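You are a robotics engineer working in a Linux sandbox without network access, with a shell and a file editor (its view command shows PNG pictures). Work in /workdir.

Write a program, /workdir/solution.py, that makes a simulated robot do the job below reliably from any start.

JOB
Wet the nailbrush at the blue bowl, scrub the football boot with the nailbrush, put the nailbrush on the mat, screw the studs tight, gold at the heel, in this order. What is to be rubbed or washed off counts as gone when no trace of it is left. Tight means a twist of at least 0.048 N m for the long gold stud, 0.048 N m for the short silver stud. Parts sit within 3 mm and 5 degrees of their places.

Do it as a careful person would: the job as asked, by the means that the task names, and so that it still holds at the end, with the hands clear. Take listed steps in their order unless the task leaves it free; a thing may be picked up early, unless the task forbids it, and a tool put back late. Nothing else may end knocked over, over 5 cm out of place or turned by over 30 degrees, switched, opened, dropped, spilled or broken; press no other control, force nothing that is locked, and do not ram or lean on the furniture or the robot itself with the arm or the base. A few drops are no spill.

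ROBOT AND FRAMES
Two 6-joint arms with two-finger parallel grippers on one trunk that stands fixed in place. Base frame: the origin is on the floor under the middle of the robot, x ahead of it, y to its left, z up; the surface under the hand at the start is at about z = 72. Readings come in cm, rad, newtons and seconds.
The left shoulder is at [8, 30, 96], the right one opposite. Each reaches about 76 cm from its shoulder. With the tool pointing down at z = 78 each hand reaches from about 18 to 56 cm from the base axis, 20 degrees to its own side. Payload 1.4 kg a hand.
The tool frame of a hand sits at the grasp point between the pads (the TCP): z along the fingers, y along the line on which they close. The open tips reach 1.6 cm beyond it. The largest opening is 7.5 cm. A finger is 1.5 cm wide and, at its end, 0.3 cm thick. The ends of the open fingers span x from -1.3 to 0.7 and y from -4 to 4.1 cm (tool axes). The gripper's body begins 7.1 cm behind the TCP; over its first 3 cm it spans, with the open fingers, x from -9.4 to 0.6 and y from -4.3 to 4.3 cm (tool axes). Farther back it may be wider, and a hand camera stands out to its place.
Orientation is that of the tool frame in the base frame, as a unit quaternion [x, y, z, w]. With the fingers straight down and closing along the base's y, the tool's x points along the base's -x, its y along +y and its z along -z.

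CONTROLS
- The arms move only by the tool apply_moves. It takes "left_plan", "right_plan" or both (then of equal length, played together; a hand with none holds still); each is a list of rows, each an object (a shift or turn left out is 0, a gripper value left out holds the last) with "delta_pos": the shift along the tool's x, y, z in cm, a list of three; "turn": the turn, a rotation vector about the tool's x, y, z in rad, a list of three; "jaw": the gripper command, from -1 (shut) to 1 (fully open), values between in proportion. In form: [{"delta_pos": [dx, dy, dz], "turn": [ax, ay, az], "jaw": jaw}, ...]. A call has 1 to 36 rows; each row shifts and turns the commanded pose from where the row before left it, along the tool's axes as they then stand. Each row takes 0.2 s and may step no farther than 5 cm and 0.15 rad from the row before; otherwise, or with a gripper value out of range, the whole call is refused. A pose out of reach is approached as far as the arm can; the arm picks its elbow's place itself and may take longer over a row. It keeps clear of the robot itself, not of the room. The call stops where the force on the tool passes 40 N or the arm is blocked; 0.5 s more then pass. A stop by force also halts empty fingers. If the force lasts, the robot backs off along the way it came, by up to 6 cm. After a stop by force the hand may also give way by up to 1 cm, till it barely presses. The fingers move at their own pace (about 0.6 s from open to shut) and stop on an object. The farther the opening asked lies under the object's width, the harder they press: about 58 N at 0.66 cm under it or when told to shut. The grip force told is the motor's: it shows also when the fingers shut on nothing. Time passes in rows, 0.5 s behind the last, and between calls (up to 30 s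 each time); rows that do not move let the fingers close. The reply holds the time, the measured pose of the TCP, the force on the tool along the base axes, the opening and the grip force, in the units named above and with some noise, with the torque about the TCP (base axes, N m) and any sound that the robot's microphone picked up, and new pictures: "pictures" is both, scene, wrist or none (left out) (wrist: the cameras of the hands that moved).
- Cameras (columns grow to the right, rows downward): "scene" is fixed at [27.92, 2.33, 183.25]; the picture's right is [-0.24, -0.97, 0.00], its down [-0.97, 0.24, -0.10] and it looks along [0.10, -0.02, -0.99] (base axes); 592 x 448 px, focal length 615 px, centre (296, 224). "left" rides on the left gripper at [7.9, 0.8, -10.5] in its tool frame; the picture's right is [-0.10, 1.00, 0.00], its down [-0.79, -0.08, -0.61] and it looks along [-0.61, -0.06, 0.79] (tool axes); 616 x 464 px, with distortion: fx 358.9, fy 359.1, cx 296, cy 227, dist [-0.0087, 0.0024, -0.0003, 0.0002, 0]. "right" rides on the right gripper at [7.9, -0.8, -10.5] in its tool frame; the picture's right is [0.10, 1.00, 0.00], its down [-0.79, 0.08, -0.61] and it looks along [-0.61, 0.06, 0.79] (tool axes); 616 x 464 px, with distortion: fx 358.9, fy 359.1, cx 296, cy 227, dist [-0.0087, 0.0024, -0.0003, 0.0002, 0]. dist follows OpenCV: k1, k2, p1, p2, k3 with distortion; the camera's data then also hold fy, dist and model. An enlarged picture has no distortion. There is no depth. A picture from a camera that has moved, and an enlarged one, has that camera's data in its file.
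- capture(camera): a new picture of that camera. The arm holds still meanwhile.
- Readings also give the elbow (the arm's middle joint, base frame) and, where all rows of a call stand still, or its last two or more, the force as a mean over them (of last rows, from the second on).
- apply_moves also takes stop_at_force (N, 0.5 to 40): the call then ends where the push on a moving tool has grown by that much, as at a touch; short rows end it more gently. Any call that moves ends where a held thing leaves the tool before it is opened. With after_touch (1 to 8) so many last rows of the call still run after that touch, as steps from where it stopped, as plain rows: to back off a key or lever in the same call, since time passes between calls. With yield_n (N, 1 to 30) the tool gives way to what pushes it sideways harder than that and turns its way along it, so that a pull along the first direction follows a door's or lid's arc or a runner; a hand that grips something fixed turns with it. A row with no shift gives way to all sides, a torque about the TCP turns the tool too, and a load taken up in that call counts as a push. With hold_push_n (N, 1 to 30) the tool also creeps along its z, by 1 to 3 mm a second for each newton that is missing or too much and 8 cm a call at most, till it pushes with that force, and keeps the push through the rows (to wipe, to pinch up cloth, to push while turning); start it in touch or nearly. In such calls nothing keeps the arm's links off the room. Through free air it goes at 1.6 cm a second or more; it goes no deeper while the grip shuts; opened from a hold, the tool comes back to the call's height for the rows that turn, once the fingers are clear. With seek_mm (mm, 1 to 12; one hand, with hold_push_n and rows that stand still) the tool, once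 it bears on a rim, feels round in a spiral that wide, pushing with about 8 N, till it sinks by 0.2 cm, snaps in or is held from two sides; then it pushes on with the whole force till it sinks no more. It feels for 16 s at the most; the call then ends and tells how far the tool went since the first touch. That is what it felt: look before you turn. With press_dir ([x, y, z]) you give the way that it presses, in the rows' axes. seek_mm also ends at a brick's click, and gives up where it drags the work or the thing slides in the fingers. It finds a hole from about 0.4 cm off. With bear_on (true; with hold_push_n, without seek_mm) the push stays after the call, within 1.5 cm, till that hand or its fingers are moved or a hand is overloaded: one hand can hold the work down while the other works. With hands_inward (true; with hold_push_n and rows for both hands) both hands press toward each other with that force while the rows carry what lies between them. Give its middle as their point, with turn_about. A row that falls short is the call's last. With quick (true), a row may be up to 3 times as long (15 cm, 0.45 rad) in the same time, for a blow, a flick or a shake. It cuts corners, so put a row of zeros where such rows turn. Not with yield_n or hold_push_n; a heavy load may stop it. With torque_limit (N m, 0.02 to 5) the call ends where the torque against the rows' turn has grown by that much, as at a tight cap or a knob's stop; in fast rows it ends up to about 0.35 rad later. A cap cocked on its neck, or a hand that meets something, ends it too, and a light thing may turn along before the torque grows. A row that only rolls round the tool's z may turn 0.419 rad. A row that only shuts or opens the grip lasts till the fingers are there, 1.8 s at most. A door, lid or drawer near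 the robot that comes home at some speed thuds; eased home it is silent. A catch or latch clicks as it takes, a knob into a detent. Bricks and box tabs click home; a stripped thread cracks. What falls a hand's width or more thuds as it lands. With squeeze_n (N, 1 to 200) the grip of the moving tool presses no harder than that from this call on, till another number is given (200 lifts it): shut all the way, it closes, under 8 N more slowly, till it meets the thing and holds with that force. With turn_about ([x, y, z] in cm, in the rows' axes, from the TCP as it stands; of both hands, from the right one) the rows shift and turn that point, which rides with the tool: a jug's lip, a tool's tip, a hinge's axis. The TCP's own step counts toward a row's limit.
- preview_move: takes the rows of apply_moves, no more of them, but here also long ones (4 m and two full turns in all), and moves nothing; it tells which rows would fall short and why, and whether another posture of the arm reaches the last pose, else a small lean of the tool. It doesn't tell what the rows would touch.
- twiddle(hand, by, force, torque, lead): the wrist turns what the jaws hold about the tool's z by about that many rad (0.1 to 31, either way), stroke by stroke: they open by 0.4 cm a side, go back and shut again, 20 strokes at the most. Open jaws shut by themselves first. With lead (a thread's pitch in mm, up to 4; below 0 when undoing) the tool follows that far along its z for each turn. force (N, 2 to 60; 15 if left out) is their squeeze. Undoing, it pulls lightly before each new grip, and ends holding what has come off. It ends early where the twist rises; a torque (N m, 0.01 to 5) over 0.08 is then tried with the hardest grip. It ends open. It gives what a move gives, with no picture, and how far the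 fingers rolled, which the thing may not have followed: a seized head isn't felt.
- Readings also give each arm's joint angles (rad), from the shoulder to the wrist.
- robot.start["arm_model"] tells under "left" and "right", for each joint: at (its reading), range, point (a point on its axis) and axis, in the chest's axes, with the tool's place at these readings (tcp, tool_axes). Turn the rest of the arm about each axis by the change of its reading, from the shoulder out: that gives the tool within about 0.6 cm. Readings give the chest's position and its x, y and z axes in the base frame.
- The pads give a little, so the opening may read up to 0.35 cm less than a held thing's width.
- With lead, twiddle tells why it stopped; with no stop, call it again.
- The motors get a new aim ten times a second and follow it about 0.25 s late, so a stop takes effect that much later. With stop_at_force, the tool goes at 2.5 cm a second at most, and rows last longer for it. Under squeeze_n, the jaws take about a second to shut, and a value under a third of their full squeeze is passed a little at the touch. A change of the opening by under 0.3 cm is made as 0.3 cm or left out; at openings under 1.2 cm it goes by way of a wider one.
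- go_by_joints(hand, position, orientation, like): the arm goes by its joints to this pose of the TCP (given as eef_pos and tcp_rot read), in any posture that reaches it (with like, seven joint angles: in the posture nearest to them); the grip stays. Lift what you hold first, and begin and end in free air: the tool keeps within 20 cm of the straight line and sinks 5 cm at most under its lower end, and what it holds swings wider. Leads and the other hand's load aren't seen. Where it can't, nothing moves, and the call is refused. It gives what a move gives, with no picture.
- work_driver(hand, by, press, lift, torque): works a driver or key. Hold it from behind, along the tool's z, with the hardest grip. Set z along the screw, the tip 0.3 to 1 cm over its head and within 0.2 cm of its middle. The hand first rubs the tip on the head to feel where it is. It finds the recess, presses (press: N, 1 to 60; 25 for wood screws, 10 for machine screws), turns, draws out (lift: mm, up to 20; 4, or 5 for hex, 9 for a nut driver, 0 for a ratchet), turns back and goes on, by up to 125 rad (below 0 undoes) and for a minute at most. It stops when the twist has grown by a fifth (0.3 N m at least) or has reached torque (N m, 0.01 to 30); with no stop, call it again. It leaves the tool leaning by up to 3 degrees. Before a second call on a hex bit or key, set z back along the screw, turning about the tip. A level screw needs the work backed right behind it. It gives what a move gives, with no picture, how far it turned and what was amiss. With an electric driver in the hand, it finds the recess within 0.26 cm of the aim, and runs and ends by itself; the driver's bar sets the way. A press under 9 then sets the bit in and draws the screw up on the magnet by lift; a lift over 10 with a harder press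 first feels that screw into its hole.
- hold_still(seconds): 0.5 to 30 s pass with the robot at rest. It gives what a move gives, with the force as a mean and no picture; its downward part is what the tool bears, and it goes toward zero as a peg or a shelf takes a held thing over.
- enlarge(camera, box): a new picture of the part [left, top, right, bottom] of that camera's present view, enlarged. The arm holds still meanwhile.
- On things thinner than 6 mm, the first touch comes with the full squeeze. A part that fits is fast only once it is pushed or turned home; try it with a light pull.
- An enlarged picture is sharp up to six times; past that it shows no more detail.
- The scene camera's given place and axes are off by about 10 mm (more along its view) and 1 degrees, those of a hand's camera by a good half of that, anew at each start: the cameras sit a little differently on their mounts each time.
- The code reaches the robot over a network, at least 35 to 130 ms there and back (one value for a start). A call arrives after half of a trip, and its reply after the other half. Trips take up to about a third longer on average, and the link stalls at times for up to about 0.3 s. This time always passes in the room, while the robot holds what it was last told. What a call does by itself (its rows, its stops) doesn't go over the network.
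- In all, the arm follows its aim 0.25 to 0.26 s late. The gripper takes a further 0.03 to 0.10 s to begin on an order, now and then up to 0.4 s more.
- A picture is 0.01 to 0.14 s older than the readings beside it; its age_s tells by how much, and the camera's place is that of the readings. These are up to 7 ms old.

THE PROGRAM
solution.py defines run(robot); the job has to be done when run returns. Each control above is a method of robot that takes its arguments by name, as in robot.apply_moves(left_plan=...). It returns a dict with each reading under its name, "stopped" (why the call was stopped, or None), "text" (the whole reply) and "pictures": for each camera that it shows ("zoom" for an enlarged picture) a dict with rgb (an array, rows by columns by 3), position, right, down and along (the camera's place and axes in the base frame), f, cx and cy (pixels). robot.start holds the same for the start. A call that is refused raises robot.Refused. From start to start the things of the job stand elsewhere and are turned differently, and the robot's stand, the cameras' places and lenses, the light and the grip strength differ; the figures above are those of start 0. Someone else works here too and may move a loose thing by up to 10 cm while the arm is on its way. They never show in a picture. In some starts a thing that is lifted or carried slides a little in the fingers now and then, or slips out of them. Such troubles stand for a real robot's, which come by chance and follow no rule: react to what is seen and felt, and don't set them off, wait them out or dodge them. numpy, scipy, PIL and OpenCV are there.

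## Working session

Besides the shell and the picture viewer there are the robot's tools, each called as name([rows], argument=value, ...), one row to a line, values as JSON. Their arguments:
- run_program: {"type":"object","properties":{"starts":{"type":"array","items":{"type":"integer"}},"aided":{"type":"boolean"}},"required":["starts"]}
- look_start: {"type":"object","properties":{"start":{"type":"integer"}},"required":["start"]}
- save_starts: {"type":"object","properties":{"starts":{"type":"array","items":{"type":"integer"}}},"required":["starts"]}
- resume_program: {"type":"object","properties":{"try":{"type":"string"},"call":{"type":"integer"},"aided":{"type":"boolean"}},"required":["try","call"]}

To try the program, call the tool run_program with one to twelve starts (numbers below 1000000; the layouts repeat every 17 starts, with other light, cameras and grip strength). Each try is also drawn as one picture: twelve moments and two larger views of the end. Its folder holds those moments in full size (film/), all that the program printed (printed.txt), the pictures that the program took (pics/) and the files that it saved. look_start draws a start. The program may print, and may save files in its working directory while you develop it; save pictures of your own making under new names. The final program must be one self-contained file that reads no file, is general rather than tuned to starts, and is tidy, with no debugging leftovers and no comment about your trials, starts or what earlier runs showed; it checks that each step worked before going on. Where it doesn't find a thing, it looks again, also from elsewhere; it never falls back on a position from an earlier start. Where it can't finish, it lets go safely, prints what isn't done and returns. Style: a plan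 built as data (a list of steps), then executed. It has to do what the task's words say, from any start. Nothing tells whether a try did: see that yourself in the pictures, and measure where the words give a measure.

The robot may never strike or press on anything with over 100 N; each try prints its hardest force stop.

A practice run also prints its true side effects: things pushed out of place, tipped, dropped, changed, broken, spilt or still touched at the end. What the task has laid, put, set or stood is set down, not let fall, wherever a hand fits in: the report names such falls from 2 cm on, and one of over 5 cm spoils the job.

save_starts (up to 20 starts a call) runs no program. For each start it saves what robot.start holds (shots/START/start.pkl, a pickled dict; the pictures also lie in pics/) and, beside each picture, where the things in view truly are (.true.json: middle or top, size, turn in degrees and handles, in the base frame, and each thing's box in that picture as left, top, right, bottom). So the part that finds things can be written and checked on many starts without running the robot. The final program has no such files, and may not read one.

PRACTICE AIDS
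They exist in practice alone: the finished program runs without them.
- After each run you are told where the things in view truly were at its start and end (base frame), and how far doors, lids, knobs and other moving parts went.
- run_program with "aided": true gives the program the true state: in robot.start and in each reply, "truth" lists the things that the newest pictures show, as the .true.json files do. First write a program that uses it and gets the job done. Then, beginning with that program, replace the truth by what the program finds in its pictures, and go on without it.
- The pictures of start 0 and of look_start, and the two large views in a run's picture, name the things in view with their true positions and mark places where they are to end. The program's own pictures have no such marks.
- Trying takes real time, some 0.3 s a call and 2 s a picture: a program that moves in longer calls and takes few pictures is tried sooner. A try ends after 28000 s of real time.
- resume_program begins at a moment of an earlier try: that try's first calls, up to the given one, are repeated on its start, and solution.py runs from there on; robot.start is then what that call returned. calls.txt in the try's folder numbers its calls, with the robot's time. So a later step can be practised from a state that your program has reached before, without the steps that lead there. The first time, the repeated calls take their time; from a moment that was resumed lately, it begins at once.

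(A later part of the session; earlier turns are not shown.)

```bash
cd /workdir/src; cat p7_wash.py
```

```text
# ---------------------------------------------------------------- looking round

# Where the hands wait while the table is searched: angle outward, radius, height, lean.
WAITING = [(0, 34, 97, 0), (70, 30, 99, 0), (-25, 32, 101, 0.15), (25, 42, 97, 0.4), (-10, 24, 97, -0.1)]
WORK_AREA = np.array([48.0, 0.0, 0.0]), 36


def ring(middle, radius, count=12):
    return middle + radius * level(np.arange(count) * 2 * np.pi / count)


class Station:
    """The two arms and the table in front of them."""

    def __init__(self, robot):
        self.robot, self.scene = robot, Scene()
        self.left, self.right = Arm(robot, "left"), Arm(robot, "right")

    def other(self, arm):
        return self.right if arm is self.left else self.left

    def park(self, arm, place=WAITING[1]):
        angle, radius, height, lean = place
        yaw = angle * DEG * np.sign(arm.base[1])
        pose = arm.base * [1, 1, 0] + radius * level(yaw) + height * UP, attitude(yaw, lean)
        if np.linalg.norm(arm.pose()[0] - pose[0]) > 3:
            self.scene.travel(arm, pose)

    def overview(self):
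        picture = self.robot.capture(camera="scene")["pictures"]["scene"]
        return View(picture, solids=self.left.solids() + self.right.solids())

    def note(self, name, place, yaw):
        if name == "boot":
            self.scene.boot = Boot(place, yaw)
        elif name == "bowl":
            self.scene.bowl = Rings(place, BOWL_RIM)
        elif name == "brush":
            self.scene.brush = Brush(place + 0.4 * UP, spin(UP, yaw))
        else:
            self.scene.mat = Body(place, spin(UP, yaw))

    def find_things(self):
        """Rough places of the large things, from the scene camera or else from the hands."""
        for arm in (self.left, self.right):
            arm.rise(max(WAITING[0][2] - arm.pose()[0][2], 0), step=4)
            arm.resync()
        found = {}
        for place in WAITING:
            for arm in (self.left, self.right):
                self.park(arm, place)
            for look in (self.overview, self.left.look, self.right.look)[:1 if place in WAITING[:2] else 3]:
                missing = [name for name in LOOKS if found.get(name, [0])[0] < (0.75 if name == "mat" else 0.6)]
                view = look() if missing else None
                for name in missing:
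                    found[name] = max(found.get(name, [-1]), spot(view, name, TABLE_HEIGHT, *WORK_AREA), key=lambda f: f[0])
            if min(score for score, _, _ in found.values()) > 0.6:
                break
        for name, (score, place, yaw) in found.items():
            if score < 0.4:
                raise Trouble(f"the {name} was not found")
            self.note(name, place, yaw)

    def calibrate(self, arm, count):
        """Learn an arm's errors from several views of the boot's sockets."""
        boot = self.scene.boot
        self.park(self.other(arm))
        arm.sightings, used = [], []
        for _ in range(count + 5):
            q, _, shown = self.scene.lookouts(arm, boot.sockets, (22, 27, 33, 40))
            q = q[shown.sum(1) == shown.sum(1).max()]
            apart = np.linalg.norm(q[:, None] - used, axis=2).min(1) if used else -np.linalg.norm(q - np.median(q, 0), axis=1)
            used.append(q[apart.argmax()])
            self.scene.travel(arm, arm.pose_at(used[-1]))
            if boot.sight(arm, arm.look()) or boot.sight(arm, arm.zoom(boot.p, 30)):
                arm.calibrate()
                if arm is self.left:
                    self.anchor(arm)
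            if len(arm.sightings) >= count:
                break
        arm.tips = finger_tips(arm)
        if len(arm.sightings) < count // 2 or arm.calibrate() > 2.0:
            raise Trouble(f"the {arm.side} hand could not make out the boot's sockets")

    def anchor(self, arm):
        """Put the boot where an arm sees it if that arm's foot is taken to stand right."""
        scene, turn = self.scene, spin(arm.chain.axes[0], -arm.error[0])

        def moved(points):
            return arm.base + (points - arm.error[6:9] * [1, 1, 0] - arm.base) @ turn.T

        for thing in (scene.bowl, scene.brush, scene.mat):
            thing.p = thing.p + moved(scene.boot.p) - scene.boot.p
        scene.boot.stand(moved(scene.boot.p), scene.boot.yaw + heading(turn[:, 0]))
        arm.sightings = [(q, sense, moved(marks), *rest) for q, sense, marks, *rest in arm.sightings]
        arm.error[[0, 6, 7]] = 0

    def visit(self, arm, points, distances, used, steep=0.5):
        """Go to a lookout for points, away from the camera places in `used`; which of the points it shows."""
        q, eyes, shown = self.scene.lookouts(arm, points, distances, steep)
        worth = (shown * (1 - unit(points - eyes[:, None])[..., 2])).mean(1) - 0.03 * np.linalg.norm(q - arm.q, axis=1)
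        for eye in used:
            worth -= 0.6 * np.exp(-np.linalg.norm(eyes - eye, axis=1) / 10)
        used.append(eyes[worth.argmax()])
        self.scene.travel(arm, arm.pose_at(q[worth.argmax()]))
        return shown[worth.argmax()]

    def locate(self, arm, name):
        """Find the bowl, the brush or the mat anew with a hand camera."""
        scene = self.scene
        self.park(self.other(arm))
        near = getattr(scene, name).p.copy()
        for radius in (7, 14, 22):
            floors = {scene.ground(near), scene.table + MAT_HEIGHT} if name == "brush" else {scene.table}
            near[2] = (max(floors) if radius < 10 else min(floors)) + LOOKS[name][0]
            points, used = np.vstack([ring(near, radius), ring(near, radius / 2, 6)]), []
            for _ in range(2):
                shown = self.visit(arm, points, (19 + radius, 26 + radius), used)
                points = points if shown.all() else points[~shown]
                view = arm.look()
                score, place, yaw = max((spot(view, name, floor, near, radius + 5) for floor in floors), key=lambda f: f[0])
                if score > 0.5:
                    self.note(name, place, yaw)
                    if name == "mat" or self.check(name, view, 1.2) or score > 0.75:
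                        return getattr(scene, name)
            self.park(arm)
            view = self.overview()
            score, place, _ = max((spot(view, name, floor, *WORK_AREA) for floor in floors), key=lambda f: f[0])
            near = place if score > 0.5 else near
        raise Trouble(f"the {name} was not found")

    def check(self, name, view, doubt):
        """Whether a picture shows the bowl or the brush about where it is believed to be; if so, note its place."""
        guess = getattr(self.scene, name)
        starts = [guess.placed(place, guess.R) for place in (guess.p, *ring(guess.p, doubt, 6))]
        fits = fit_large(starts, view, ((0.3, 0.3, 0.03), (0.002, 0.002, 0.2)))
        fits = [seen for seen in fits if seen.score > 0.35 and abs(seen.p[2] - guess.p[2]) < 0.9]
        if fits:
            setattr(self.scene, name, fits[0])
        return bool(fits)


def fit_large(guesses, view, loose, reaches=(0.8, 0.5, 0.5, 0.3, 0.3, 0.2, 0.2)):
    """Fits of a large body begun at several guesses, the best one first."""
    sketch = Sketch(view, guesses[0].middle)
    return sorted((refine(guess, [sketch], reaches, loose) for guess in guesses), key=lambda body: -body.score)


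# ---------------------------------------------------------------- washing

PINCH = np.array([0, 0, 0.8])             # the point between the pads that goes to the middle of the brush's back
DIP = 3.5                                 # how far the bristles go below the rim
SOLE_LANES, SOLE_ENDS = (0.0, 1.0, -1.0), (-10.5, 12.5)
SCRUB_FORCE, SCRUB_DRAG = 3.0, 0.4        # N, and the share of it that moves the brush along


def standing_brush(foot, yaw, pitch=0.0):
    R = spin(UP, yaw) @ spin((0, 1, 0), pitch)
    return Brush(foot + BRUSH[2] * R[:, 2], R)


def raised(pose, height):
    return pose[0] + height * UP, pose[1]


def brush_grips(brush):
    """Tool poses that take a brush across its back, each with its drawback."""
    for end, lean, shift in itertools.product((0, np.pi), np.arange(-10, 61, 5) * DEG, (0, -1.5, -3)):
        yaw = heading(brush.R[:, 0]) + end
        R = attitude(yaw, lean)
        yield (brush.middle - 0.15 * UP + shift * level(yaw) - R @ PINCH, R), -0.25 * shift + 1.2 * max(0, abs(lean - 0.65) - 0.15)


def squared(held):
    """A brush in the tool's frame as the shut jaws leave it, with its x pointing away from the wrist."""
    across = np.array([0, 1.0, 0])
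    axis = unit(held.axis * (1 - across))
    return held.placed(held.p * (1 - across), np.array([np.cross(across, axis), across, axis]).T)


class Washer(Station):
    """Wets the brush, scrubs the sole and puts the brush away."""

    def __init__(self, robot):
        super().__init__(robot)
        self.known = {}

    # -- plans

    def best_setting(self, arm, held, places, lift, opening=BRUSH[1], skip=()):
        """Of some (brush, drawback) pairs the one that an arm reaches with most ease, and that ease."""
        skip = (self.scene.brush, *skip)
        poses = [held.holder(brush) for brush, _ in places]
        room = np.min([self.scene.room(arm, [raised(pose, up) for pose in poses], opening, skip) for up in (-0.3, lift)], 0)
        ease = np.where(room > 0.15, np.minimum(room, 1.2) + 2 - [drawback for _, drawback in places], -1.0)
        return places[ease.argmax()][0], ease.max()

    def dips(self, arm):
        bowl = self.scene.bowl
        for turn, pitch in itertools.product(np.arange(-45, 46, 15) * DEG, np.array([0, -5, -10, 5]) * DEG):
            brush = standing_brush(bowl.p - DIP * UP, heading(bowl.p - arm.base) + turn, pitch)
            yield brush.placed(brush.p + (bowl.p - brush.middle) * [1, 1, 0], brush.R), 0.2 * abs(turn) + 6 * abs(pitch)

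    def stows(self, arm):
        mat = self.scene.mat
        for turn, along in itertools.product(np.arange(-180, 180, 10) * DEG, np.arange(-4, 4.1, 1.0)):
            reach = abs(spin(UP, turn)[:2, :2]) @ BRUSH[:2] / 2 + [abs(along), 0]
            yield (standing_brush(mat.p + along * mat.R[:, 0], heading(mat.R[:, 0]) + turn),
                   0.15 * abs(along) + 0.6 * np.clip(reach + 1.0 - MAT / 2, 0, None).sum())

    def lanes(self, arm, held):
        """The heading at which an arm scrubs the whole sole with most ease, and that ease."""
        boot = self.scene.boot
        ends = boot.world([(x, y, 0) for x in SOLE_LANES[1:] for y in SOLE_ENDS])
        yaws = heading(boot.p - arm.base) + np.arange(-60, 61, 10) * DEG
        poses = [raised(held.holder(standing_brush(end, yaw)), up) for yaw in yaws for end in ends for up in (-0.3, 2.5)]
        room = self.scene.room(arm, poses, BRUSH[1], (self.scene.brush,)).reshape(len(yaws), -1).min(1)
        ease = np.where(room > 0.15, np.minimum(room, 1.2) + 2 - 0.5 * abs(np.sin(yaws - boot.yaw)), -1.0)
        return yaws[ease.argmax()], ease.max()

    def ease(self, arm, held, use):
        """How well a grip serves a use: one of the arm's own, or (the arm to take over, its uses)."""
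        if use == "dip":
            return self.best_setting(arm, held, list(self.dips(arm)), 7)[1]
        if use == "stow":
            return self.best_setting(arm, held, list(self.stows(arm)), 3, 6.0)[1]
        if use == "scrub":
            return self.lanes(arm, held)[1]
        return self.best_setting(arm, held, self.relays(*use), 3, 6.0)[1]

    def best_grip(self, arm, brush, uses):
        """The grip on a brush that serves some uses best, and how well."""
        grips = list(brush_grips(brush))
        skip = (self.scene.brush,)
        room = np.min([self.scene.room(arm, [raised(pose, up) for pose, _ in grips], 7.0, skip) for up in (0, 4)], 0)
        worth = np.where(room > 0.15, np.minimum(room, 1.2) + 2 - [drawback for _, drawback in grips], -1.0)
        best = None, -1.0
        for i in np.argsort(-worth):
            if worth[i] <= max(best[1], 0):
                break
            held, ease = squared(brush.seen_from(grips[i][0])), worth[i]
            for use in uses:
                if ease > best[1]:
                    key = arm.side, use, tuple(np.round(held.p, 1))
                        self.known[key] = self.ease(arm, held, use)
                    ease = min(ease, self.known[key] - grips[i][1])
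            best = max(best, (grips[i][0], ease), key=lambda b: b[1])
        return best

    def relays(self, taker, uses):
        """Places on the sole, or else on the mat, from which an arm can take the brush over for its uses."""
        if (taker, uses) not in self.known:
            scene, places = self.scene, []
            feet = [(scene.boot.world([0, y, 0]), 0.0) for y in (-8, -5)]
            feet += [(scene.mat.p + y * scene.mat.R[:, 0], 0.5) for y in (-3, 0, 3)]
            for (foot, drawback), yaw in itertools.product(feet, np.arange(-90, 90, 15) * DEG):
                brush = standing_brush(foot, yaw)
                ease = self.best_grip(taker, brush, uses)[1]
                places += [(standing_brush(foot, yaw + end), 3.2 - ease + drawback if ease > 0 else 9) for end in (0, np.pi)]
            self.known[taker, uses] = places
        return self.known[taker, uses]

    # -- handling

    def feel_brush(self, arm):
        """Make sure that the brush is still in the hand, and see how it has turned or slid there."""
        view = arm.view(self.robot.capture(camera=arm.side)["pictures"][arm.side])
        self.scene.brush, held, arm.held = arm.load(), arm.held, None
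        if abs(arm.opening - BRUSH[1]) > 0.6:
            raise Trouble("the brush left the hand")
        turns = [spin((0, 1, 0), angle * DEG) for angle in (0, -5, 5, -10, 10, -18, 18)]
        turned = [held.placed(PINCH + R @ (held.p - PINCH), R @ held.R).carried(arm.pose()) for R in turns]
        seen = fit_large(turned, view, (0.015, (0.001, 0.2, 0.001)), (0.4, 0.3, 0.3, 0.2, 0.2))[0]
        if seen.score < 0.5:
            slid = [seen.placed(seen.p + seen.R @ (x, 0, z), seen.R) for x in (-1.2, 0, 1.2) for z in (-0.6, 0, 0.6)]
            seen = fit_large(slid, view, ((0.1, 0.015, 0.1), (0.001, 0.05, 0.001)))[0]
        self.scene.brush, arm.held = None, squared(seen.seen_from(arm.pose())) if seen.score > 0.3 else held
        return view

    def take_brush(self, arm, grip):
        scene = self.scene
        held = scene.brush.seen_from(grip)
        scene.travel(arm, raised(grip, 4))
        for height in (0.8, 0):
            if not self.check("brush", arm.look(), 1.0) or np.linalg.norm(held.holder(scene.brush)[0] - grip[0]) > 2.5:
                raise Trouble("the brush is not where it was")
            arm.line(raised(held.holder(scene.brush), height), step=1.2)
        self.check("brush", arm.look(), 0.5)
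        arm.set_opening(0, rest=6, squeeze_n=60)
        arm.held, scene.brush = squared(scene.brush.seen_from(arm.pose())), None
        arm.rise(3)
        self.feel_brush(arm)

    def set_brush(self, arm, place):
        self.scene.travel(arm, raised(arm.held.holder(place), 3))
        self.feel_brush(arm)
        arm.line(raised(arm.held.holder(place), -0.6), step=0.8, rest=2)
        arm.relax()
        brush, arm.held = arm.load(), None
        self.scene.brush = standing_brush(np.r_[brush.foot[:2], place.foot[2]], heading(brush.R[:, 0]))
        arm.set_opening(6.0, rest=3)
        arm.rise(4)
        arm.set_opening(FULL_OPENING)

    def hold_brush(self, arm, use, wish=()):
        """Get the brush into a hand in a grip that serves a use, and if it can be, a further one."""
        other, options = self.other(arm), [(use, *wish), (use,)]
        for _ in range(4):
            holder = arm if arm.held else other if other.held else None
            if holder:
                self.feel_brush(holder)
                if holder is arm and self.ease(arm, arm.held, use) > 0:
                    return
                choices = [self.best_setting(holder, holder.held, self.relays(arm, uses), 3, 6.0) for uses in options]
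                place, ease = choices[0] if choices[0][1] > choices[1][1] - 0.6 else choices[1]
                if ease <= 0:
                    raise Trouble("there is no place to pass the brush on")
                self.park(self.other(holder))
                self.set_brush(holder, place)
            for hand, wanted in ((arm, options), (other, [((arm, (use,)),)]), (arm, [((arm, (use,)),)])):
                if any(self.best_grip(hand, self.scene.brush, uses)[0] for uses in wanted):
                    break
            hand.set_opening(FULL_OPENING)
            brush = self.locate(hand, "brush")
            grips = [self.best_grip(hand, brush, uses) for uses in wanted]
            grip = grips[0][0] if grips[0][1] > max(0, grips[-1][1] - 0.6) else grips[-1][0]
            if grip:
                self.take_brush(hand, grip)
        raise Trouble("the brush cannot be taken")

    # -- steps

    def wet_brush(self):
        arm, scene = self.right, self.scene
        if not self.left.held:
            self.locate(arm, "bowl")
        self.hold_brush(arm, "dip", [(self.left, ("scrub",))])
        self.park(self.left)
        place = self.best_setting(arm, arm.held, list(self.dips(arm)), 7)[0]
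        for height in (7.5, 4.5):
            bowl = scene.bowl.p
            scene.travel(arm, raised(arm.held.holder(place), height))
            dry = self.feel_brush(arm)
            dry.solids.append(arm.load().solid())
            if not self.check("bowl", dry, 1.0) or np.linalg.norm(scene.bowl.p - bowl) > 2.5:
                raise Trouble("the bowl is not where it was")
            place = place.placed(place.p + scene.bowl.p - bowl, place.R)
        pose, before = arm.held.holder(place), bristle_tone(dry, arm.load())
        for depth in (0, 0.4):
            arm.line(raised(pose, 4), step=1)
            arm.settle(raised(pose, 4), PINCH, (0.15, 0.15, 0.3), tries=2)
            arm.line(raised(pose, -depth), step=0.6, rest=12)
            under = scene.bowl.p[2] - arm.load().foot[2] > DIP - 0.3
            arm.line(raised(pose, 4.5), step=0.6, rest=12)
            if bristle_tone(self.feel_brush(arm), arm.load()) < 0.85 * before or (under and depth):
                return
        raise Trouble("the bristles did not get wet")

    def mud_left(self, arm):
        """Area (square cm) of the sole that looks stained from every side; a shadow moves with the hand."""
        boot, grain = self.scene.boot, 0.1
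        local = np.stack(np.meshgrid(np.arange(-5.5, 5.5, grain), np.arange(-12, 12.5, grain), [0], indexing="ij"), -1)[:, :, 0]
        bare = (sole_distance(local[..., 0], local[..., 1]) < -1.1) & (np.linalg.norm(local[..., None, :] - SOCKETS, axis=-1).min(-1) > 1.3)
        points, stained, used = boot.world(local), bare.copy(), []
        while len(used) < 4 and stained.sum() > 10:
            doubtful = points[stained][::1 + stained.sum() // 150]
            shown = self.visit(arm, doubtful, (22, 27, 33), used)
            part = doubtful[shown] if shown.any() else doubtful
            view = arm.zoom((part.min(0) + part.max(0)) / 2, 1.4 * np.linalg.norm(np.ptp(part, axis=0)) + 8)
            seen = view.shows(points.reshape(-1, 3), [arm.load().solid()]).reshape(bare.shape)
            seen = (bare & ndimage.binary_erosion(seen, iterations=7)).astype(np.float32)
            tone = np.log(view.colours(points, grain).mean(-1) + 5)
            tone = cv2.GaussianBlur(tone * seen, (0, 0), 2) / np.maximum(cv2.GaussianBlur(seen, (0, 0), 2), 1e-6)
            clean = cv2.erode(cv2.dilate(tone * seen, np.ones((31, 31))) + 9 * (1 - seen), np.ones((31, 31)))
            stained &= (seen == 0) | (clean - tone > 0.03)
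        return stained.sum() * grain ** 2

    def scrub_round(self, arm, force):
        boot = self.scene.boot
        yaw = self.lanes(arm, arm.held)[0]

        def at(x, y, height=0.0):
            return raised(arm.held.holder(standing_brush(boot.world([x, y, 0]), yaw)), height)

        self.scene.travel(arm, at(0, 0, 2.5))
        self.feel_brush(arm)
        arm.resync()
        poses = between(arm.pose(), at(0, 0), 0.8)
        forces = [np.zeros(3)] * len(poses)
        for x, y in [*itertools.product(SOLE_LANES * 3, SOLE_ENDS), (0, 0)]:
            stroke = between(poses[-1], at(x, y), 2.2)
            forces += [force * (SCRUB_DRAG * unit(stroke[-1][0] - poses[-1][0]) - UP)] * len(stroke)
            poses += stroke
        arm.push(poses + between(poses[-1], at(0, 0, 2.5), 0.9), forces + [np.zeros(3)] * 4, arm.held.foot)
        self.feel_brush(arm)

    def scrub(self):
        """Scrub till no mud shows, and one round more; wet the brush again if the mud stays."""
        arm, force, mud = self.left, SCRUB_FORCE, np.inf
        self.hold_brush(arm, "scrub", ["stow"])
        self.park(self.right)
        for _ in range(5):
            self.scrub_round(arm, force)
            before, mud = mud, self.mud_left(arm)
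            if mud <= 0.1:
                return self.scrub_round(arm, force)
            if mud > 0.6 * before:
                force = min(1.2 * force, 1.45 * SCRUB_FORCE)
        self.wet_brush()
        raise Trouble("some mud is left")

    def stow_brush(self):
        arm = self.left if self.left.held and self.ease(self.left, self.left.held, "stow") > 2 else self.right
        self.hold_brush(arm, "stow")
        self.locate(arm, "mat")
        self.set_brush(arm, self.best_setting(arm, arm.held, list(self.stows(arm)), 3, 6.0)[0])
        brush, mat = self.locate(arm, "brush"), self.scene.mat
        if rectangle(MAT)(*((brush.spheres()[:, :3] - mat.p) @ mat.R).T[:2]).max() > 0:
            raise Trouble("the brush is not on the mat")


def bristle_tone(view, brush):
    """Brightness of the bristles at the near end of a held brush, against that of its back."""
    def tone(low, high):
        y, z = np.meshgrid(np.linspace(-1, 1, 60), np.linspace(low, high, 20))
        return np.percentile(view.colours(brush.p + np.stack([0 * y - 4.7, y, z], -1) @ brush.R.T, 0.02)[..., 0], 70)

    return tone(-3.1, -2.4) / tone(-1.3, -0.6)
```

```bash
cd /workdir/src; cat p4_stud.py p8_fit.py exp.py off.py; cat ../solution.py
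```

```text
# ---------------------------------------------------------------- a stud and its outline

FLATS = 1.7                               # across the flats
CORNER = FLATS / np.sqrt(3)
HEX = np.array([0, 0.05, 0.8, 0.9])        # heights of the underside, the flats' two ends and the cone's foot
HEX_RADII = np.array([0.94, CORNER, CORNER, 0.88])
PIN, PIN_RADIUS = 0.5, 0.245
CONES = {"gold": np.array([0.8, 0.36, 1.9, 0.21]),      # foot radius, tip radius, height, rounding
         "silver": np.array([0.8, 0.4, 1.5, 0.19])}
WASHER = (0.29, 0.754)                     # radii of a socket's hole and rim
HEX_NORMALS = level((np.arange(6) + 0.5) * np.pi / 3)


class Body:
    """A rigid thing of known shape; `score` tells how well its edges were last seen."""

    CENTRE = np.zeros(3)

    def __init__(self, p, R):
        self.p, self.R, self.score = np.array(p, float), R, 0.0

    @property
    def axis(self):
        return self.R[:, 2]

    @property
    def middle(self):
        return self.p + self.R @ self.CENTRE

    @property
    def tilt(self):
        return np.arccos(np.clip(self.axis[2], -1, 1))

    def placed(self, p, R):
        twin = copy.copy(self)
        twin.p, twin.R = p, R
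        return twin

    def carried(self, pose):
        return self.placed(pose[0] + pose[1] @ self.p, pose[1] @ self.R)

    def holder(self, body):
        """Pose of a tool that holds this body (given in the tool's frame) where another one is."""
        R = body.R @ self.R.T
        return body.p - R @ self.p, R

    def seen_from(self, pose):
        return self.placed((self.p - pose[0]) @ pose[1], pose[1].T @ self.R)


class Rings(Body):
    """Circles round one axis."""

    def __init__(self, p, radii):
        super().__init__(p, np.eye(3))
        self.radii = radii

    def edges(self, eye):
        around = level(np.arange(48) * np.pi / 24) @ self.R.T
        along = np.cross(self.axis, around)
        length = np.linalg.norm(np.cross(along, unit(eye - self.p)), axis=1) * np.pi / 24
        return (np.vstack([self.p + around * r for r in self.radii]), np.vstack([along] * len(self.radii)),
                np.concatenate([length * r for r in self.radii]))


class Stud(Body):
    """p is the middle of the hexagon's underside, z runs up the cone, x to a corner."""

    CENTRE = np.array([0, 0, 0.425])

    def __init__(self, kind, p, R):
        super().__init__(p, R)
        self.kind = kind

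    @property
    def tip(self):
        return self.p - PIN * self.axis

    def solid(self):
        normals = np.vstack([HEX_NORMALS, UP, -UP]) @ self.R.T
        return normals, normals @ self.p + np.r_[[FLATS / 2] * 6, CONES[self.kind][2], 0] + 0.05

    def spheres(self):
        return np.c_[self.p + np.outer([-0.25, 0.4, CONES[self.kind][2] - 0.55], self.axis), [0.25, 1.0, 0.6]]

    def hull(self):
        _, tip, height, rounding = CONES[self.kind]
        ring = level(np.arange(12) * np.pi / 6)
        return self.p + np.vstack([ring[::2] * CORNER, ring[::2] * CORNER + HEX[2] * UP, ring * PIN_RADIUS - PIN * UP,
                                   ring * (tip + rounding) + (height - 0.06) * UP]) @ self.R.T

    def edges(self, eye, count=6):
        """Points, directions and lengths of the edges that show from a viewpoint."""
        foot, tip, height, rounding = CONES[self.kind]
        eye = (eye - self.p) @ self.R
        t = ((np.arange(count) + 0.5) / count)[:, None]
        parts = []

        def segment(a, b, worth=1.0):
            parts.append((a + (0.08 + 0.84 * t) * (b - a), np.tile(unit(b - a), (count, 1)),
                          np.full(count, worth * np.linalg.norm(b - a) / count)))

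        def arc(points, around, radius, keep, worth=1.0):
            parts.append((points[keep], np.cross(UP, around)[keep],
                          np.full(keep.sum(), worth * 2 * np.pi * radius / len(around))))

        corners = level(np.arange(7) * np.pi / 3)
        rings = [corners * radius + z * UP for radius, z in zip(HEX_RADII, HEX)]
        facing = [np.full(6, eye[2] < 0)]
        for low, high in zip(rings, rings[1:]):
            facing.append((np.cross(low[1:] - low[:-1], (high - low)[:-1]) * (eye - low[:-1])).sum(1) > 0)
        facing.append(np.full(6, eye[2] > HEX[3]))
        for i in range(6):
            if facing[2][i] or facing[2][i - 1]:
                segment(rings[1][i], rings[2][i])
            for k, ring in enumerate(rings):
                if facing[k][i] or facing[k + 1][i]:
                    segment(ring[i], ring[i + 1], 0.5 if facing[k][i] and facing[k + 1][i] and k != 2 else 1.0)

        slope = np.arctan2(foot - tip - rounding, height - rounding - HEX[3])
        bend = tip * np.array([1, 0, 0]) + (height - rounding) * UP
        around = level((np.arange(5 * count) + 0.5) * 2 * np.pi / (5 * count))
        ray = unit(eye - HEX[3] * UP)
        away, side = np.hypot(*ray[:2]) + 1e-9, heading(ray)
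        cosine = -np.tan(slope) * ray[2] / away
        for sign in (-1, 1):
            if abs(cosine) < 1:
                out = level(side + sign * np.arccos(cosine))
                segment(out * foot + HEX[3] * UP,
                        out * (tip + rounding * np.cos(slope)) + (bend[2] + rounding * np.sin(slope)) * UP)
            out = level(side + sign * np.pi / 2) * PIN_RADIUS
            segment(out, out - (PIN - 0.06) * UP)
        rise = np.arctan(-(around @ ray) / (ray[2] + 1e-9))[:, None]
        arc(around * (tip + rounding * np.cos(rise)) + UP * (bend[2] + rounding * np.sin(rise)),
            around, tip + rounding, rise[:, 0] > slope)
        arc(around * foot + HEX[3] * UP, around, foot, (around @ ray) * np.cos(slope) + ray[2] * np.sin(slope) > 0.1, 0.5)
        arc(around * (PIN_RADIUS - 0.03) - (PIN - 0.02) * UP, around, PIN_RADIUS, (around @ ray) * ray[2] > 0.05)

        points, along, length = (np.concatenate(x) for x in zip(*parts))
        sides = around[::max(1, count // 3)] * np.cos(slope) + UP * np.sin(slope)
        body = (np.vstack([HEX_NORMALS, UP, -UP]), np.r_[[FLATS / 2] * 6, HEX[2], -HEX[1]] - 0.02)
        cone = (np.vstack([sides, UP, -UP]),
                np.r_[[foot * np.cos(slope) + HEX[3] * np.sin(slope)] * len(sides), height - 0.06, -HEX[2]] - 0.05)
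        keep = ~hidden(points, eye, body) & ~hidden(points, eye, cone)
        length = length * np.linalg.norm(np.cross(along, ray), axis=1)
        return self.p + points[keep] @ self.R.T, along[keep] @ self.R.T, length[keep]


class Sketch:
    """A close picture prepared for finding edges near a point; further `solids` may hide parts of it."""

    def __init__(self, view, point, solids=()):
        self.view, self.solids = view, solids
        self.scale = view.scale(point)
        self.tone = np.log(view.rgb.astype(np.float32) + 14)
        self.blurred = {}

    def image(self, blur):
        if blur not in self.blurred:
            self.blurred[blur] = cv2.GaussianBlur(self.tone, (0, 0), max(0.7, blur * self.scale))
        return self.blurred[blur]

    def visible(self, points):
        return self.view.shows(points, self.solids)

    def offsets(self, points, along, reach):
        """Across each edge: its direction, how far the nearest clear edge lies, and how clear that is."""
        across = unit(np.cross(points - self.view.p, along))
        s = np.linspace(-1.2, 1.2, 25) * reach
        strip = points[:, None, None] + s[:, None, None] * across[:, None, None] \
            + np.array([-0.05, 0, 0.05])[:, None] * along[:, None, None]
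        at = self.view.pixels(strip).reshape(len(points), -1, 2).astype(np.float32)
        tone = cv2.remap(self.image(reach / 10), at[..., 0], at[..., 1], cv2.INTER_LINEAR, borderMode=cv2.BORDER_REPLICATE)
        tone = tone.reshape(len(points), 25, 3, 3)
        jump = np.linalg.norm((tone[:, 4:] - tone[:, :-4]).mean(2), axis=2)
        peak = (jump[:, 1:-1] >= jump[:, :-2]) & (jump[:, 1:-1] >= jump[:, 2:])
        clear = jump[:, 1:-1] / (jump[:, 1:-1] + 0.2) * peak
        i = (clear * np.exp(-0.8 * (s[3:-3] / reach) ** 2)).argmax(1)
        rows = np.arange(len(points))
        a, b, c = (jump[rows, i + k] for k in range(3))
        fine = np.clip(0.5 * (a - c) / np.minimum(a - 2 * b + c, -1e-6), -0.5, 0.5)
        return across, s[3:-3][i] + fine * (s[1] - s[0]), clear[rows, i]


def refine(guess, sketches, reaches=(0.25, 0.25, 0.15, 0.15, 0.08, 0.08, 0.05, 0.05), loose=(0.3, 0.3)):
    """Move a body's model onto the edges in the pictures; `loose` is the doubt (cm, rad) of the guess, in its axes."""
    body = guess.placed(guess.p, guess.R)
    prior = block_diag(*[guess.R / np.square(doubt) @ guess.R.T for doubt in loose])
    for reach in reaches:
        H = prior
        g = prior @ np.r_[guess.middle - body.middle, to_vector(guess.R @ body.R.T)]
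        support = total = 0.0
        for sketch in sketches:
            points, along, length = body.edges(sketch.view.p)
            keep = sketch.visible(points)
            if keep.sum() > 5:
                across, offset, clear = sketch.offsets(points[keep], along[keep], reach)
                fit = length[keep] * clear / (1 + (offset / (0.35 * reach)) ** 2)
                J = np.hstack([across, np.cross(points[keep] - body.middle, across)])
                weight = fit * 60 / reach ** 2
                H, g = H + (J.T * weight) @ J, g + (J.T * weight) @ offset
                support, total = support + fit.sum(), total + length[keep].sum()
        step = np.linalg.solve(H, g)
        middle, body.R = body.middle + step[:3], from_vector(step[3:]) @ body.R
        body.p = middle - body.R @ body.CENTRE
    body.score = support / (total + 2.0)
    return body


def search(guess, sketches, shifts=(0,), tilts=(0,), loose=(0.5, 0.2), reach=0.12):
    """The best of many fits, begun at shifts (cm) across the view and at tilts (rad) toward the camera."""
    across = sketches[0].view.R
    starts = []
    for right, down, tilt in itertools.product(shifts[::2], shifts, tilts):
        R = spin(across[:, 0], tilt) @ guess.R
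        starts.append(guess.placed(guess.middle + across @ [right, down, 0] - R @ guess.CENTRE, R))
    rough = sorted((refine(s, sketches, (reach, reach, 0.06), loose) for s in starts), key=lambda s: -s.score)
    return max((refine(s, sketches, (0.06, 0.05, 0.05, 0.04, 0.04), loose) for s in rough[:3]), key=lambda s: s.score)


def resting_poses(kind):
    """The ways in which a stud can lie on level ground, at every heading."""
    on_cone = 109 if kind == "gold" else 120
    for tilt, roll, span in ((0, 0, 60), (180, 0, 60), (35, 0, 360), (42, 30, 360), (90, 30, 360),
                             (on_cone, 30, 360), (on_cone + 7, 0, 360)):
        for yaw in np.arange(0, span, 15):
            stud = Stud(kind, np.zeros(3), spin(UP, yaw * DEG) @ spin((0, 1, 0), tilt * DEG) @ spin(UP, roll * DEG))
            stud.p = -stud.middle * [1, 1, 0] - stud.hull()[:, 2].min() * UP
            yield stud


def recognise(sketch, guesses, span=0.9, keep=8):
    """The guesses that fit a picture best, each slid across the view by up to `span` cm."""
    view, grid = sketch.view, 16.0
    shrink = grid / sketch.scale
    tone = cv2.resize(sketch.image(0.025), None, fx=shrink * 2, fy=shrink * 2, interpolation=cv2.INTER_AREA)
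    gx, gy = cv2.Sobel(tone, -1, 1, 0) / 4, cv2.Sobel(tone, -1, 0, 1) / 4
    maps, reach = [], int(span * grid)
    for angle in np.arange(12) * np.pi / 12:
        across = np.linalg.norm(gy * np.cos(angle) - gx * np.sin(angle), axis=2)
        along = np.linalg.norm(gx * np.cos(angle) + gy * np.sin(angle), axis=2)
        clear = np.clip(across - 1.5 * along, 0, None)
        clear = cv2.dilate(cv2.blur(clear / (clear + 0.15), (3, 3)), np.ones((3, 3)))
        maps.append(np.pad(cv2.resize(clear, None, fx=0.5, fy=0.5, interpolation=cv2.INTER_AREA), reach))
    windows = np.lib.stride_tricks.sliding_window_view(np.array(maps), (2 * reach + 1,) * 2, (1, 2))
    found = []
    for stud in guesses:
        points, along, length = stud.edges(view.p, 4)
        at = view.pixels(points)
        bins = np.round(heading(view.pixels(points + 0.05 * along) - at) * 12 / np.pi).astype(int) % 12
        u, v = np.clip(np.round((at + 0.5) * shrink - 0.5).astype(int), 0, np.array(windows.shape[2:0:-1]) - 1).T
        length = length * sketch.visible(points)
        score = np.tensordot(length, windows[bins, v, u], 1) / (length.sum() + 4)
        row, column = np.unravel_index(score.argmax(), score.shape)
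        moved = stud.placed(stud.p + view.R[:, :2] @ [column - reach, row - reach] / grid, stud.R)
        moved.score = score.max()
        found.append(moved)
    return sorted(found, key=lambda s: -s.score)[:keep]


# ---------------------------------------------------------------- screwing a stud in

WASHER_TOP = 0.07                         # above the sole
PITCH = 0.08
GRIP = np.array([0.22, 0.0, 1.32])        # where a leaning hand takes the hexagon, tool frame
ROUND_STUD = 3.0                          # opening that clears the hexagon's corners


def hand_heading(R):
    return heading(R[..., 1]) - np.pi / 2


def upright(held, tip, yaw):
    """Tool pose at a heading that holds a stud upright with its pin's end at a point."""
    sideways = unit(np.array([0, 1.0, 0]) - held.axis * held.axis[1])
    R = spin(UP, yaw) @ np.array([np.cross(sideways, held.axis), sideways, held.axis])
    return tip - R @ held.tip, R


def longest_run(allowed):
    """First and last index of the longest row of True."""
    labels, count = ndimage.label(allowed)
    if not count:
        return None
    run = np.nonzero(labels == np.bincount(labels)[1:].argmax() + 1)[0]
    return run[0], run[-1]


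def swing(scene, arm, point, pose_at, opening, skip=()):
    """The widest range of headings round a point through which the hand can turn."""
    yaws = heading(point - arm.base) + np.arange(-100, 101, 5) * DEG
    q = arm.joints(*stack([pose_at(yaw) for yaw in yaws]))
    run = longest_run((arm.chain.margin(q) > 0.04) & (scene.clearance(arm, q, opening, skip=skip) > 0.02))
    return (yaws[run[0]], yaws[run[1]]) if run else (0.0, 0.0)


def arc(pose_at, start, end, step=0.135):
    return [pose_at(yaw) for yaw in np.linspace(start, end, 2 + int(abs(end - start) / step))[1:]]


def watch(arm, guess, span=0.0, tilt=8 * DEG, width=5.0):
    """Fit a stud in a new close picture; it may lie up to `span` cm from the guess."""
    view = arm.zoom(guess.middle, width)
    sketch = Sketch(view, guess.middle)
    tilts = np.linspace(-tilt, tilt, 2 * int(tilt / (4 * DEG) + 0.5) + 1)
    if span:
        guess = recognise(sketch, [guess], span)[0]
    stud = search(guess, [sketch], (0,) if span else (-0.12, 0, 0.12), tilts)
    return stud, sketch


def find_washer(sketch, place):
    washer = search(Rings(place, WASHER), [sketch], np.linspace(-0.3, 0.3, 7), loose=(0.6, 0.003), reach=0.07)
    return washer
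import json
LOG=[]
def truth(robot,arm=None):
    r=robot.capture(camera=arm.side if arm else 'scene'); return r['truth']
def near(T,p,name='stud'):
    c=[t for t in T if name in t['name']]
    return min(c,key=lambda t:np.linalg.norm(np.array(t['centre'])-p)) if c else None
def quick_cal(sc,arm,count=7):
    boot=sc.boot
    p,R=arm.pose(); arm.line((p+[0,0,7],R),rest=0); arm.resync()
    q,eye=sc.lookouts(arm,boot.sockets,(22,27,33,40))
    steep=unit(eye-boot.p)[:,2]; k=steep>min(.5,steep.max()-.15); q,eye=q[k],eye[k]
    for g in spread_out(q,q[np.linalg.norm(q-np.median(q,0),axis=1).argmin()],count):
        sc.travel(arm,arm.pose_at(g)); v=arm.look()
        arm.brightest=np.maximum(arm.brightest,v.rgb.max(2))
        ok=boot.sight(arm,v)
        if ok: rms=arm.calibrate()
        log('cal',len(q),g,ok,len(arm.sightings[-1][2]) if ok else 0,round(rms,2) if ok else '')
    arm.tips=finger_tips(arm); rms=arm.calibrate()
    e=arm.error;log('calibrated',arm.side,arm.tips is not None,round(rms,2),'off',e[:6]/DEG,'shift',e[6:9],'cam',e[9:12],e[12:15]/DEG,'lash',(BACKLASH+e[16:])/DEG)
def guard(f):
    def run(robot):
        import traceback
        try: f(robot)
        except Exception as e:
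            log(traceback.format_exc()); print('EXC',repr(e)[:100])
    return run
def save_state(name,*arms):
    pickle.dump([{k:v for k,v in a.__dict__.items() if k not in('robot','reply','lens','chain')}|{'chain':a.chain.__dict__} for a in arms],open(name,'wb'))

def startno():
    return int(os.getcwd().split('start')[-1])
import os
def gpoint(lean):
    d=np.array([np.sin(lean),0,np.cos(lean)]); f=np.array([-np.cos(lean),0,np.sin(lean)])
    s=np.clip(.2*(1/np.tan(max(lean,.01))-np.tan(lean)),-.35,.7)
    return np.array([.5,0,1.58])-.25*d+s*f
def at(point,yaw,lean,G=None):
    R=attitude(yaw,lean); return point-R@(gpoint(lean) if G is None else G),R
def say(tag,arm,G=np.zeros(3),ref=np.zeros(3)):
    p,R=arm.pose(); r=arm.reply
    print(tag,'t%.0f'%r['clock'],'at',p+R@G-ref,'yaw %.1f'%(heading(R[:,1])/DEG-90),'open %.2f'%arm.opening,'grip',r[arm.side+'_grip_force'],'F',arm.force,'M',r[arm.side+'_moment'],r['stopped'] or '', ' '.join(l for l in r['text'].split('\n') if 'sound' in l or 'hear' in l))
def tz(robot,arm,point,width,ref):
    import json
    arm.lens.p,arm.lens.R=arm.camera(arm.pose()); size=arm.lens.size
    half=size/2*np.clip(width*arm.lens.scale(point)/size[0],1/6,1.); mid=np.clip(arm.lens.pixels(point),half,size-half)
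    r=robot.enlarge(camera=arm.side,box=[float(v) for v in np.r_[mid-half,mid+half]])
    t=near(r.get('truth',[]),point)
    if t: print('   truth',np.array(t['centre'])-ref,t['yaw'],t['tilt'])
    return arm.view(r['pictures']['zoom']),t
_log=open('log.txt','w')
def log(*a):
    print(*a,file=_log,flush=True)
def say(tag,arm,G=np.zeros(3),ref=np.zeros(3)):
    p,R=arm.pose(); r=arm.reply
    log(tag,'t%.0f'%r['clock'],'at',p+R@G-ref,'yaw %.1f'%(heading(R[:,1])/DEG-90),'open %.2f'%arm.opening,'grip',r[arm.side+'_grip_force'],'F',arm.force,'M',r[arm.side+'_moment'],r['stopped'] or '', [l for l in r['text'].split('\n') if not l.startswith(('left','right','chest','clock','stopped'))] or '')
TR={}
def tz(robot,arm,point,width):
    arm.lens.p,arm.lens.R=arm.camera(arm.pose()); size=arm.lens.size
    half=size/2*np.clip(width*arm.lens.scale(point)/size[0],1/6,1.); mid=np.clip(arm.lens.pixels(point),half,size-half)
    r=robot.enlarge(camera=arm.side,box=[float(v) for v in np.r_[mid-half,mid+half]])
    TR['t']=near(r.get('truth',[]),point)
    return arm.view(r['pictures']['zoom'])
def tt(ref=0):
    t=TR['t']; return 'truth %s %d/%d'%(np.array(t['centre'])-ref,t['yaw'],t['tilt']) if t else ''
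NPIC=[0]
def keep(view,*bodies,sk=None):
    from PIL import Image
    im=(255*(view.rgb/255)**.7).astype(np.uint8).copy()
    for b in bodies:
        P,A,L=b.edges(view.p)
        if sk is not None: k=sk.visible(P); P,A=P[k],A[k]
        for a,c in zip(view.pixels(P-.025*A),view.pixels(P+.025*A)): cv2.line(im,tuple((a*16).astype(int)),tuple((c*16).astype(int)),(255,0,255),1,cv2.LINE_AA,4)
    NPIC[0]+=1; Image.fromarray(im).save('fit%03d.jpg'%NPIC[0],quality=85); return NPIC[0]
DATA=[]
def stash(tag,view,arm,**k):
    DATA.append(dict(tag=tag,view={a:b for a,b in view.__dict__.items() if a!='rgb'},png=cv2.imencode('.png',view.rgb)[1],pose=arm.pose(),opening=arm.opening,truth=TR.get('t'),q=arm.q,sense=arm.sense,
        **{a:(b.__dict__ if isinstance(b,Body) else b) for a,b in k.items()}))
    with open('data.pkl','ab') as f: pickle.dump(DATA.pop(),f)
def spy(robot):
    """log every zoom's truth"""
    real=robot.enlarge
    def enlarge(**k):
        r=real(**k); TR['all']=r.get('truth',[]); return r
    robot.enlarge=enlarge
    g=globals(); w=g['watch']
    def watch(arm,guess,*a,**k):
        s,sk=w(arm,guess,*a,**k); TR['t']=near(TR['all'],s.middle); i=keep(sk.view,s,sk=sk); h=s.seen_from(arm.pose())
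        if TR.get('stash'): stash('watch',sk.view,arm,stud=s,guess=guess)
        log('  see',i,s.kind[0],'%.2f'%s.score,'mid',s.middle,'tilt %.1f yaw %.1f'%(s.tilt/DEG,heading(s.R[:,0])/DEG),'in',h.middle,tt()); return s,sk
    g['watch']=watch
def say(tag,arm,G=np.zeros(3),ref=np.zeros(3)):
    p,R=arm.pose(); r=arm.reply
    log(tag,'t%.0f'%r['clock'],'at',p+R@G-ref,'yaw %.1f'%(heading(R[:,1])/DEG-90),'open %.2f'%arm.opening,'grip',r[arm.side+'_grip_force'],'F',arm.force,'M',r[arm.side+'_moment'],r['stopped'] or '', [l for l in r['text'].split('\n') if not l.startswith(('left','right','chest','clock','stopped'))] or '')
STD=('clock','_eef_pos','_tcp_rot','_contact_force','_moment','_opening','_grip_force','_joint angles','_elbow','chest','_mean force','picture','joints allow')
def tap(robot):
    """log odd reply lines, keep newest truth"""
    for name in ('apply_moves','go_by_joints','capture','enlarge','hold_still'):
        def w(real=getattr(robot,name),name=name,**k):
            r=real(**k); TR['clock']=r.get('clock',TR.get('clock')); TR['n']=TR.get('n',0)+1
            if r.get('truth'): TR['all']=r['truth']
            odd=[l for l in r['text'].split('\n') if l.strip() and not any(s in l.split(':')[0] for s in STD)]
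            if name in('apply_moves','go_by_joints') and (odd or r['stopped']): log('    !',TR['n'],name,r['stopped'],' / '.join(odd)[:300])
            return r
        setattr(robot,name,w)
def trace(obj,*names):
    for name in names:
        def w(*a,real=getattr(obj,name),name=name,**k):
            log('t%.0f #%d'%(TR.get('clock') or 0,TR.get('n',0)),name,*[x.side if isinstance(x,Arm) else x for x in a if isinstance(x,(str,Arm,int,float))])
            return real(*a,**k)
        setattr(obj,name,w)
def tru(name,p=0):
    t=near(TR.get('all',[]),p,name); return 'truth %s y%s t%s'%(t.get('centre',t.get('top')),t.get('yaw'),t.get('tilt')) if t else 'truth -'
def spy_large():
    g=globals(); f=g['fit_large']
    def fit_large(guesses,view,*a):
        guess=guesses[0]; bs=f(guesses,view,*a); b=bs[0]; i=keep(view,b,sk=Sketch(view,b.middle)); br=isinstance(b,Brush)
        log('   fit',i,'brush' if br else 'bowl','%.2f'%b.score,b.p-(1.85*b.axis if br else 2.5*UP),'y%.0f t%.1f'%(heading(b.R[:,0])/DEG,b.tilt/DEG),'moved',b.p-guess.p,tru('brush' if br else 'bowl')); return bs
    g['fit_large']=fit_large
def freeze(J,name='state.pkl'):
    """pickle a station's state for resume_program"""
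    import types
    def enc(o):
        if isinstance(o,(Arm,Chain,View,Boot,Body,Scene)): return ('@',type(o).__name__,{k:enc(v) for k,v in o.__dict__.items() if k not in('robot','reply') and not callable(v)})
        if isinstance(o,list): return [enc(x) for x in o]
        return o
    pickle.dump({k:enc(v) for k,v in J.__dict__.items() if k not in('robot','known','debug') and not callable(v)},open(name,'wb')); log('FROZEN',name,'at call',TR.get('n'))
def thaw(robot,name,C):
    def dec(o):
        if isinstance(o,tuple) and len(o)==3 and isinstance(o[0],str) and o[0]=='@':
            K=globals()[o[1]]; x=K.__new__(K); x.__dict__.update({k:dec(v) for k,v in o[2].items()})
            if K is Arm: x.robot=robot; x.reply=robot.start
            return x
        if isinstance(o,list): return [dec(x) for x in o]
        return o
    J=C.__new__(C); J.__dict__.update({k:dec(v) for k,v in pickle.load(open(name,'rb')).items()}); J.robot=robot; J.known={}; return J

def attempt(J,name,*a,tries=4):
    for i in range(tries):
        try:
            for arm in (J.left,J.right):
                if arm.astray: arm.back_off()
            return getattr(J,name)(*a)
        except Trouble as e:
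            import traceback; log('TROUBLE',name,e,[f.name for f in traceback.extract_tb(e.__traceback__) if f.name!='w'][1:])
    raise RuntimeError('gave up '+name)
def spy_travel(J):
    for arm in (J.left,J.right):
        def w(real=arm.resync,arm=arm):
            if not arm.astray and abs(arm.aim-arm.q).max()>.05: log('   RESYNC',arm.side,'aim',arm.aim,'q',arm.q)
            real()
        arm.resync=w
import sys; sys.path.insert(0,'/workdir/src'); sys.path.insert(0,'/workdir')
import dev,pickle,json,glob,time; dev.load(globals())
from PIL import Image
from sheet import sheet
def pic(f):
    d=json.load(open(f[:-4]+'.json')); d['rgb']=np.array(Image.open(f).convert('RGB')); return d
def show(ims,cols=4,w=None,out='/workdir/v/a.png'):
    ims=[np.dstack([i]*3) if i.ndim==2 else i for i in ims]
    if w: ims=[cv2.resize(i,(w,w*i.shape[0]//i.shape[1]),interpolation=cv2.INTER_AREA) for i in ims]
    H=max(i.shape[0] for i in ims); W=max(i.shape[1] for i in ims)
    ims=[np.pad(i,((0,H-i.shape[0]),(0,W-i.shape[1]),(0,0))) for i in ims]
    while len(ims)%cols: ims.append(0*ims[0])
    Image.fromarray(np.vstack([np.hstack(ims[i:i+cols]) for i in range(0,len(ims),cols)]).astype(np.uint8)).save(out)
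def draw(view,stud,sk=None,crop=1.7,size=380):
    P,A,L=stud.edges(view.p)
    if sk is not None: k=sk.visible(P); P,A=P[k],A[k]
    c=view.pixels(stud.middle); s=view.scale(stud.middle)*crop; z=size/2/s
    M=np.array([[z,0,size/2-z*c[0]],[0,z,size/2-z*c[1]]])
    im=cv2.warpAffine((255*(view.rgb/255)**.7).astype(np.uint8),M,(size,size),flags=cv2.INTER_CUBIC)
    for a,b in zip(view.pixels(P-.03*A),view.pixels(P+.03*A)):
        cv2.line(im,tuple(((M@[*a,1])*16).astype(int)),tuple(((M@[*b,1])*16).astype(int)),(255,0,255),1,cv2.LINE_AA,4)
    cv2.putText(im,'%s %.2f t%.0f'%(stud.kind[0],stud.score,stud.tilt/DEG),(2,13),0,.45,(255,0,0),1)
    return im
def data(run):
    out=[]
    with open(run+'/data.pkl','rb') as f:
        while True:
            try: d=pickle.load(f)
            except EOFError: return out
            v=View.__new__(View); v.solids=hand_solids(d['pose'],d['opening']); v.__dict__.update(d['view']); v.rgb=cv2.imdecode(d.pop('png'),1); d['view']=v
            for k,b in d.items():
                if isinstance(b,dict) and 'score' in b:
                    C=Stud if 'kind' in b else Rings if 'radii' in b else Brush; o=C.__new__(C); o.__dict__.update(b); d[k]=o
            out.append(d)
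def offline(n):
    class R: start=pickle.load(open('/workdir/shots/%d/start.pkl'%n,'rb'))
    T=pickle.load(open('/workdir/layouts.pkl','rb'))[n]; get=lambda k:[t for t in T if k in t['name']]
    b=get('boot')[0]['centre']; sc=Scene(); sc.boot=sc.board=Boot([b[0],b[1],86.4],0)
    return sc,Arm(R,'left'),Arm(R,'right'),get
def station(n,C):
    sc,L,A,get=offline(n); J=C(L.robot); J.scene=sc
    b=get('brush')[0]; sc.brush=Brush(np.r_[b['centre'][:2],76],spin(UP,b['yaw']*DEG)); sc.bowl=Rings(np.r_[get('bowl')[0]['centre'][:2],77],BOWL_RIM); sc.mat=Body(np.array(get('mat')[0]['top']),spin(UP,np.pi/2))
    return J,get
ln=lambda P:'lean %.0f head %.0f'%(np.arccos(-P[1][2,2])/DEG,wrap(hand_heading(P[1]))/DEG) if P else 'NONE'
import sys; sys.path.insert(0,'/workdir/src')
import dev,pickle,time; dev.load(globals()); exec(open('/workdir/src/exp.py').read())
@guard
def run(robot):
    n=startno(); tap(robot); spy_large(); J=Washer(robot); sc=J.scene; L,A=J.left,J.right; spy_travel(J)
    trace(J,'calibrate','locate','take_brush','set_brush','hold_brush','scrub_round','wet_brush','stow_brush')
    def mud(arm,real=J.mud_left):
        m=real(arm); log('MUD %.1f'%m,tru('boot')); return m
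    J.mud_left=mud
    def tone(*a,real=bristle_tone):
        t=real(*a); log('  tone %.2f'%t); return t
    globals()['bristle_tone']=tone
    attempt(J,'find_things'); log(sc.boot.p,sc.boot.yaw,sc.bowl.p,sc.brush.p,sc.mat.p)
    for arm,c in ((L,5),(A,4)):
        attempt(J,'calibrate',arm,c); e=arm.error; log('cal',len(arm.sightings),arm.tips is not None,'%.2f'%arm.calibrate(),e[:6]/DEG,e[6:9],'boot',sc.boot.p,sc.boot.yaw/DEG)
    try:
        for s in ('wet_brush','scrub','stow_brush'): attempt(J,s,tries=2)
    except RuntimeError as e: print(e); return
    J.park(A); log('DONE cpu %.0f'%time.process_time())
    attempt(J,'calibrate',L,7); boot=sc.boot; freeze(J)
    stash('clean',L.zoom(boot.p,30),L)
    g=np.array([(x,y,BOARD+1) for x in np.arange(-25,1,3.) for y in np.arange(-22,25,3.)]); g=boot.world(g[sole_distance(g[:,0],g[:,1])>2]); used=[]
    for i in range(7):
        shown=J.visit(L,g,(24,30),used,.75); v=L.look(); TR['t']=TR['all']; stash('survey',v,L,boot=(boot.p,boot.yaw),new=g[shown]); log('survey',len(g),shown.sum())
        g=g[~shown]
        if not len(g): break
```

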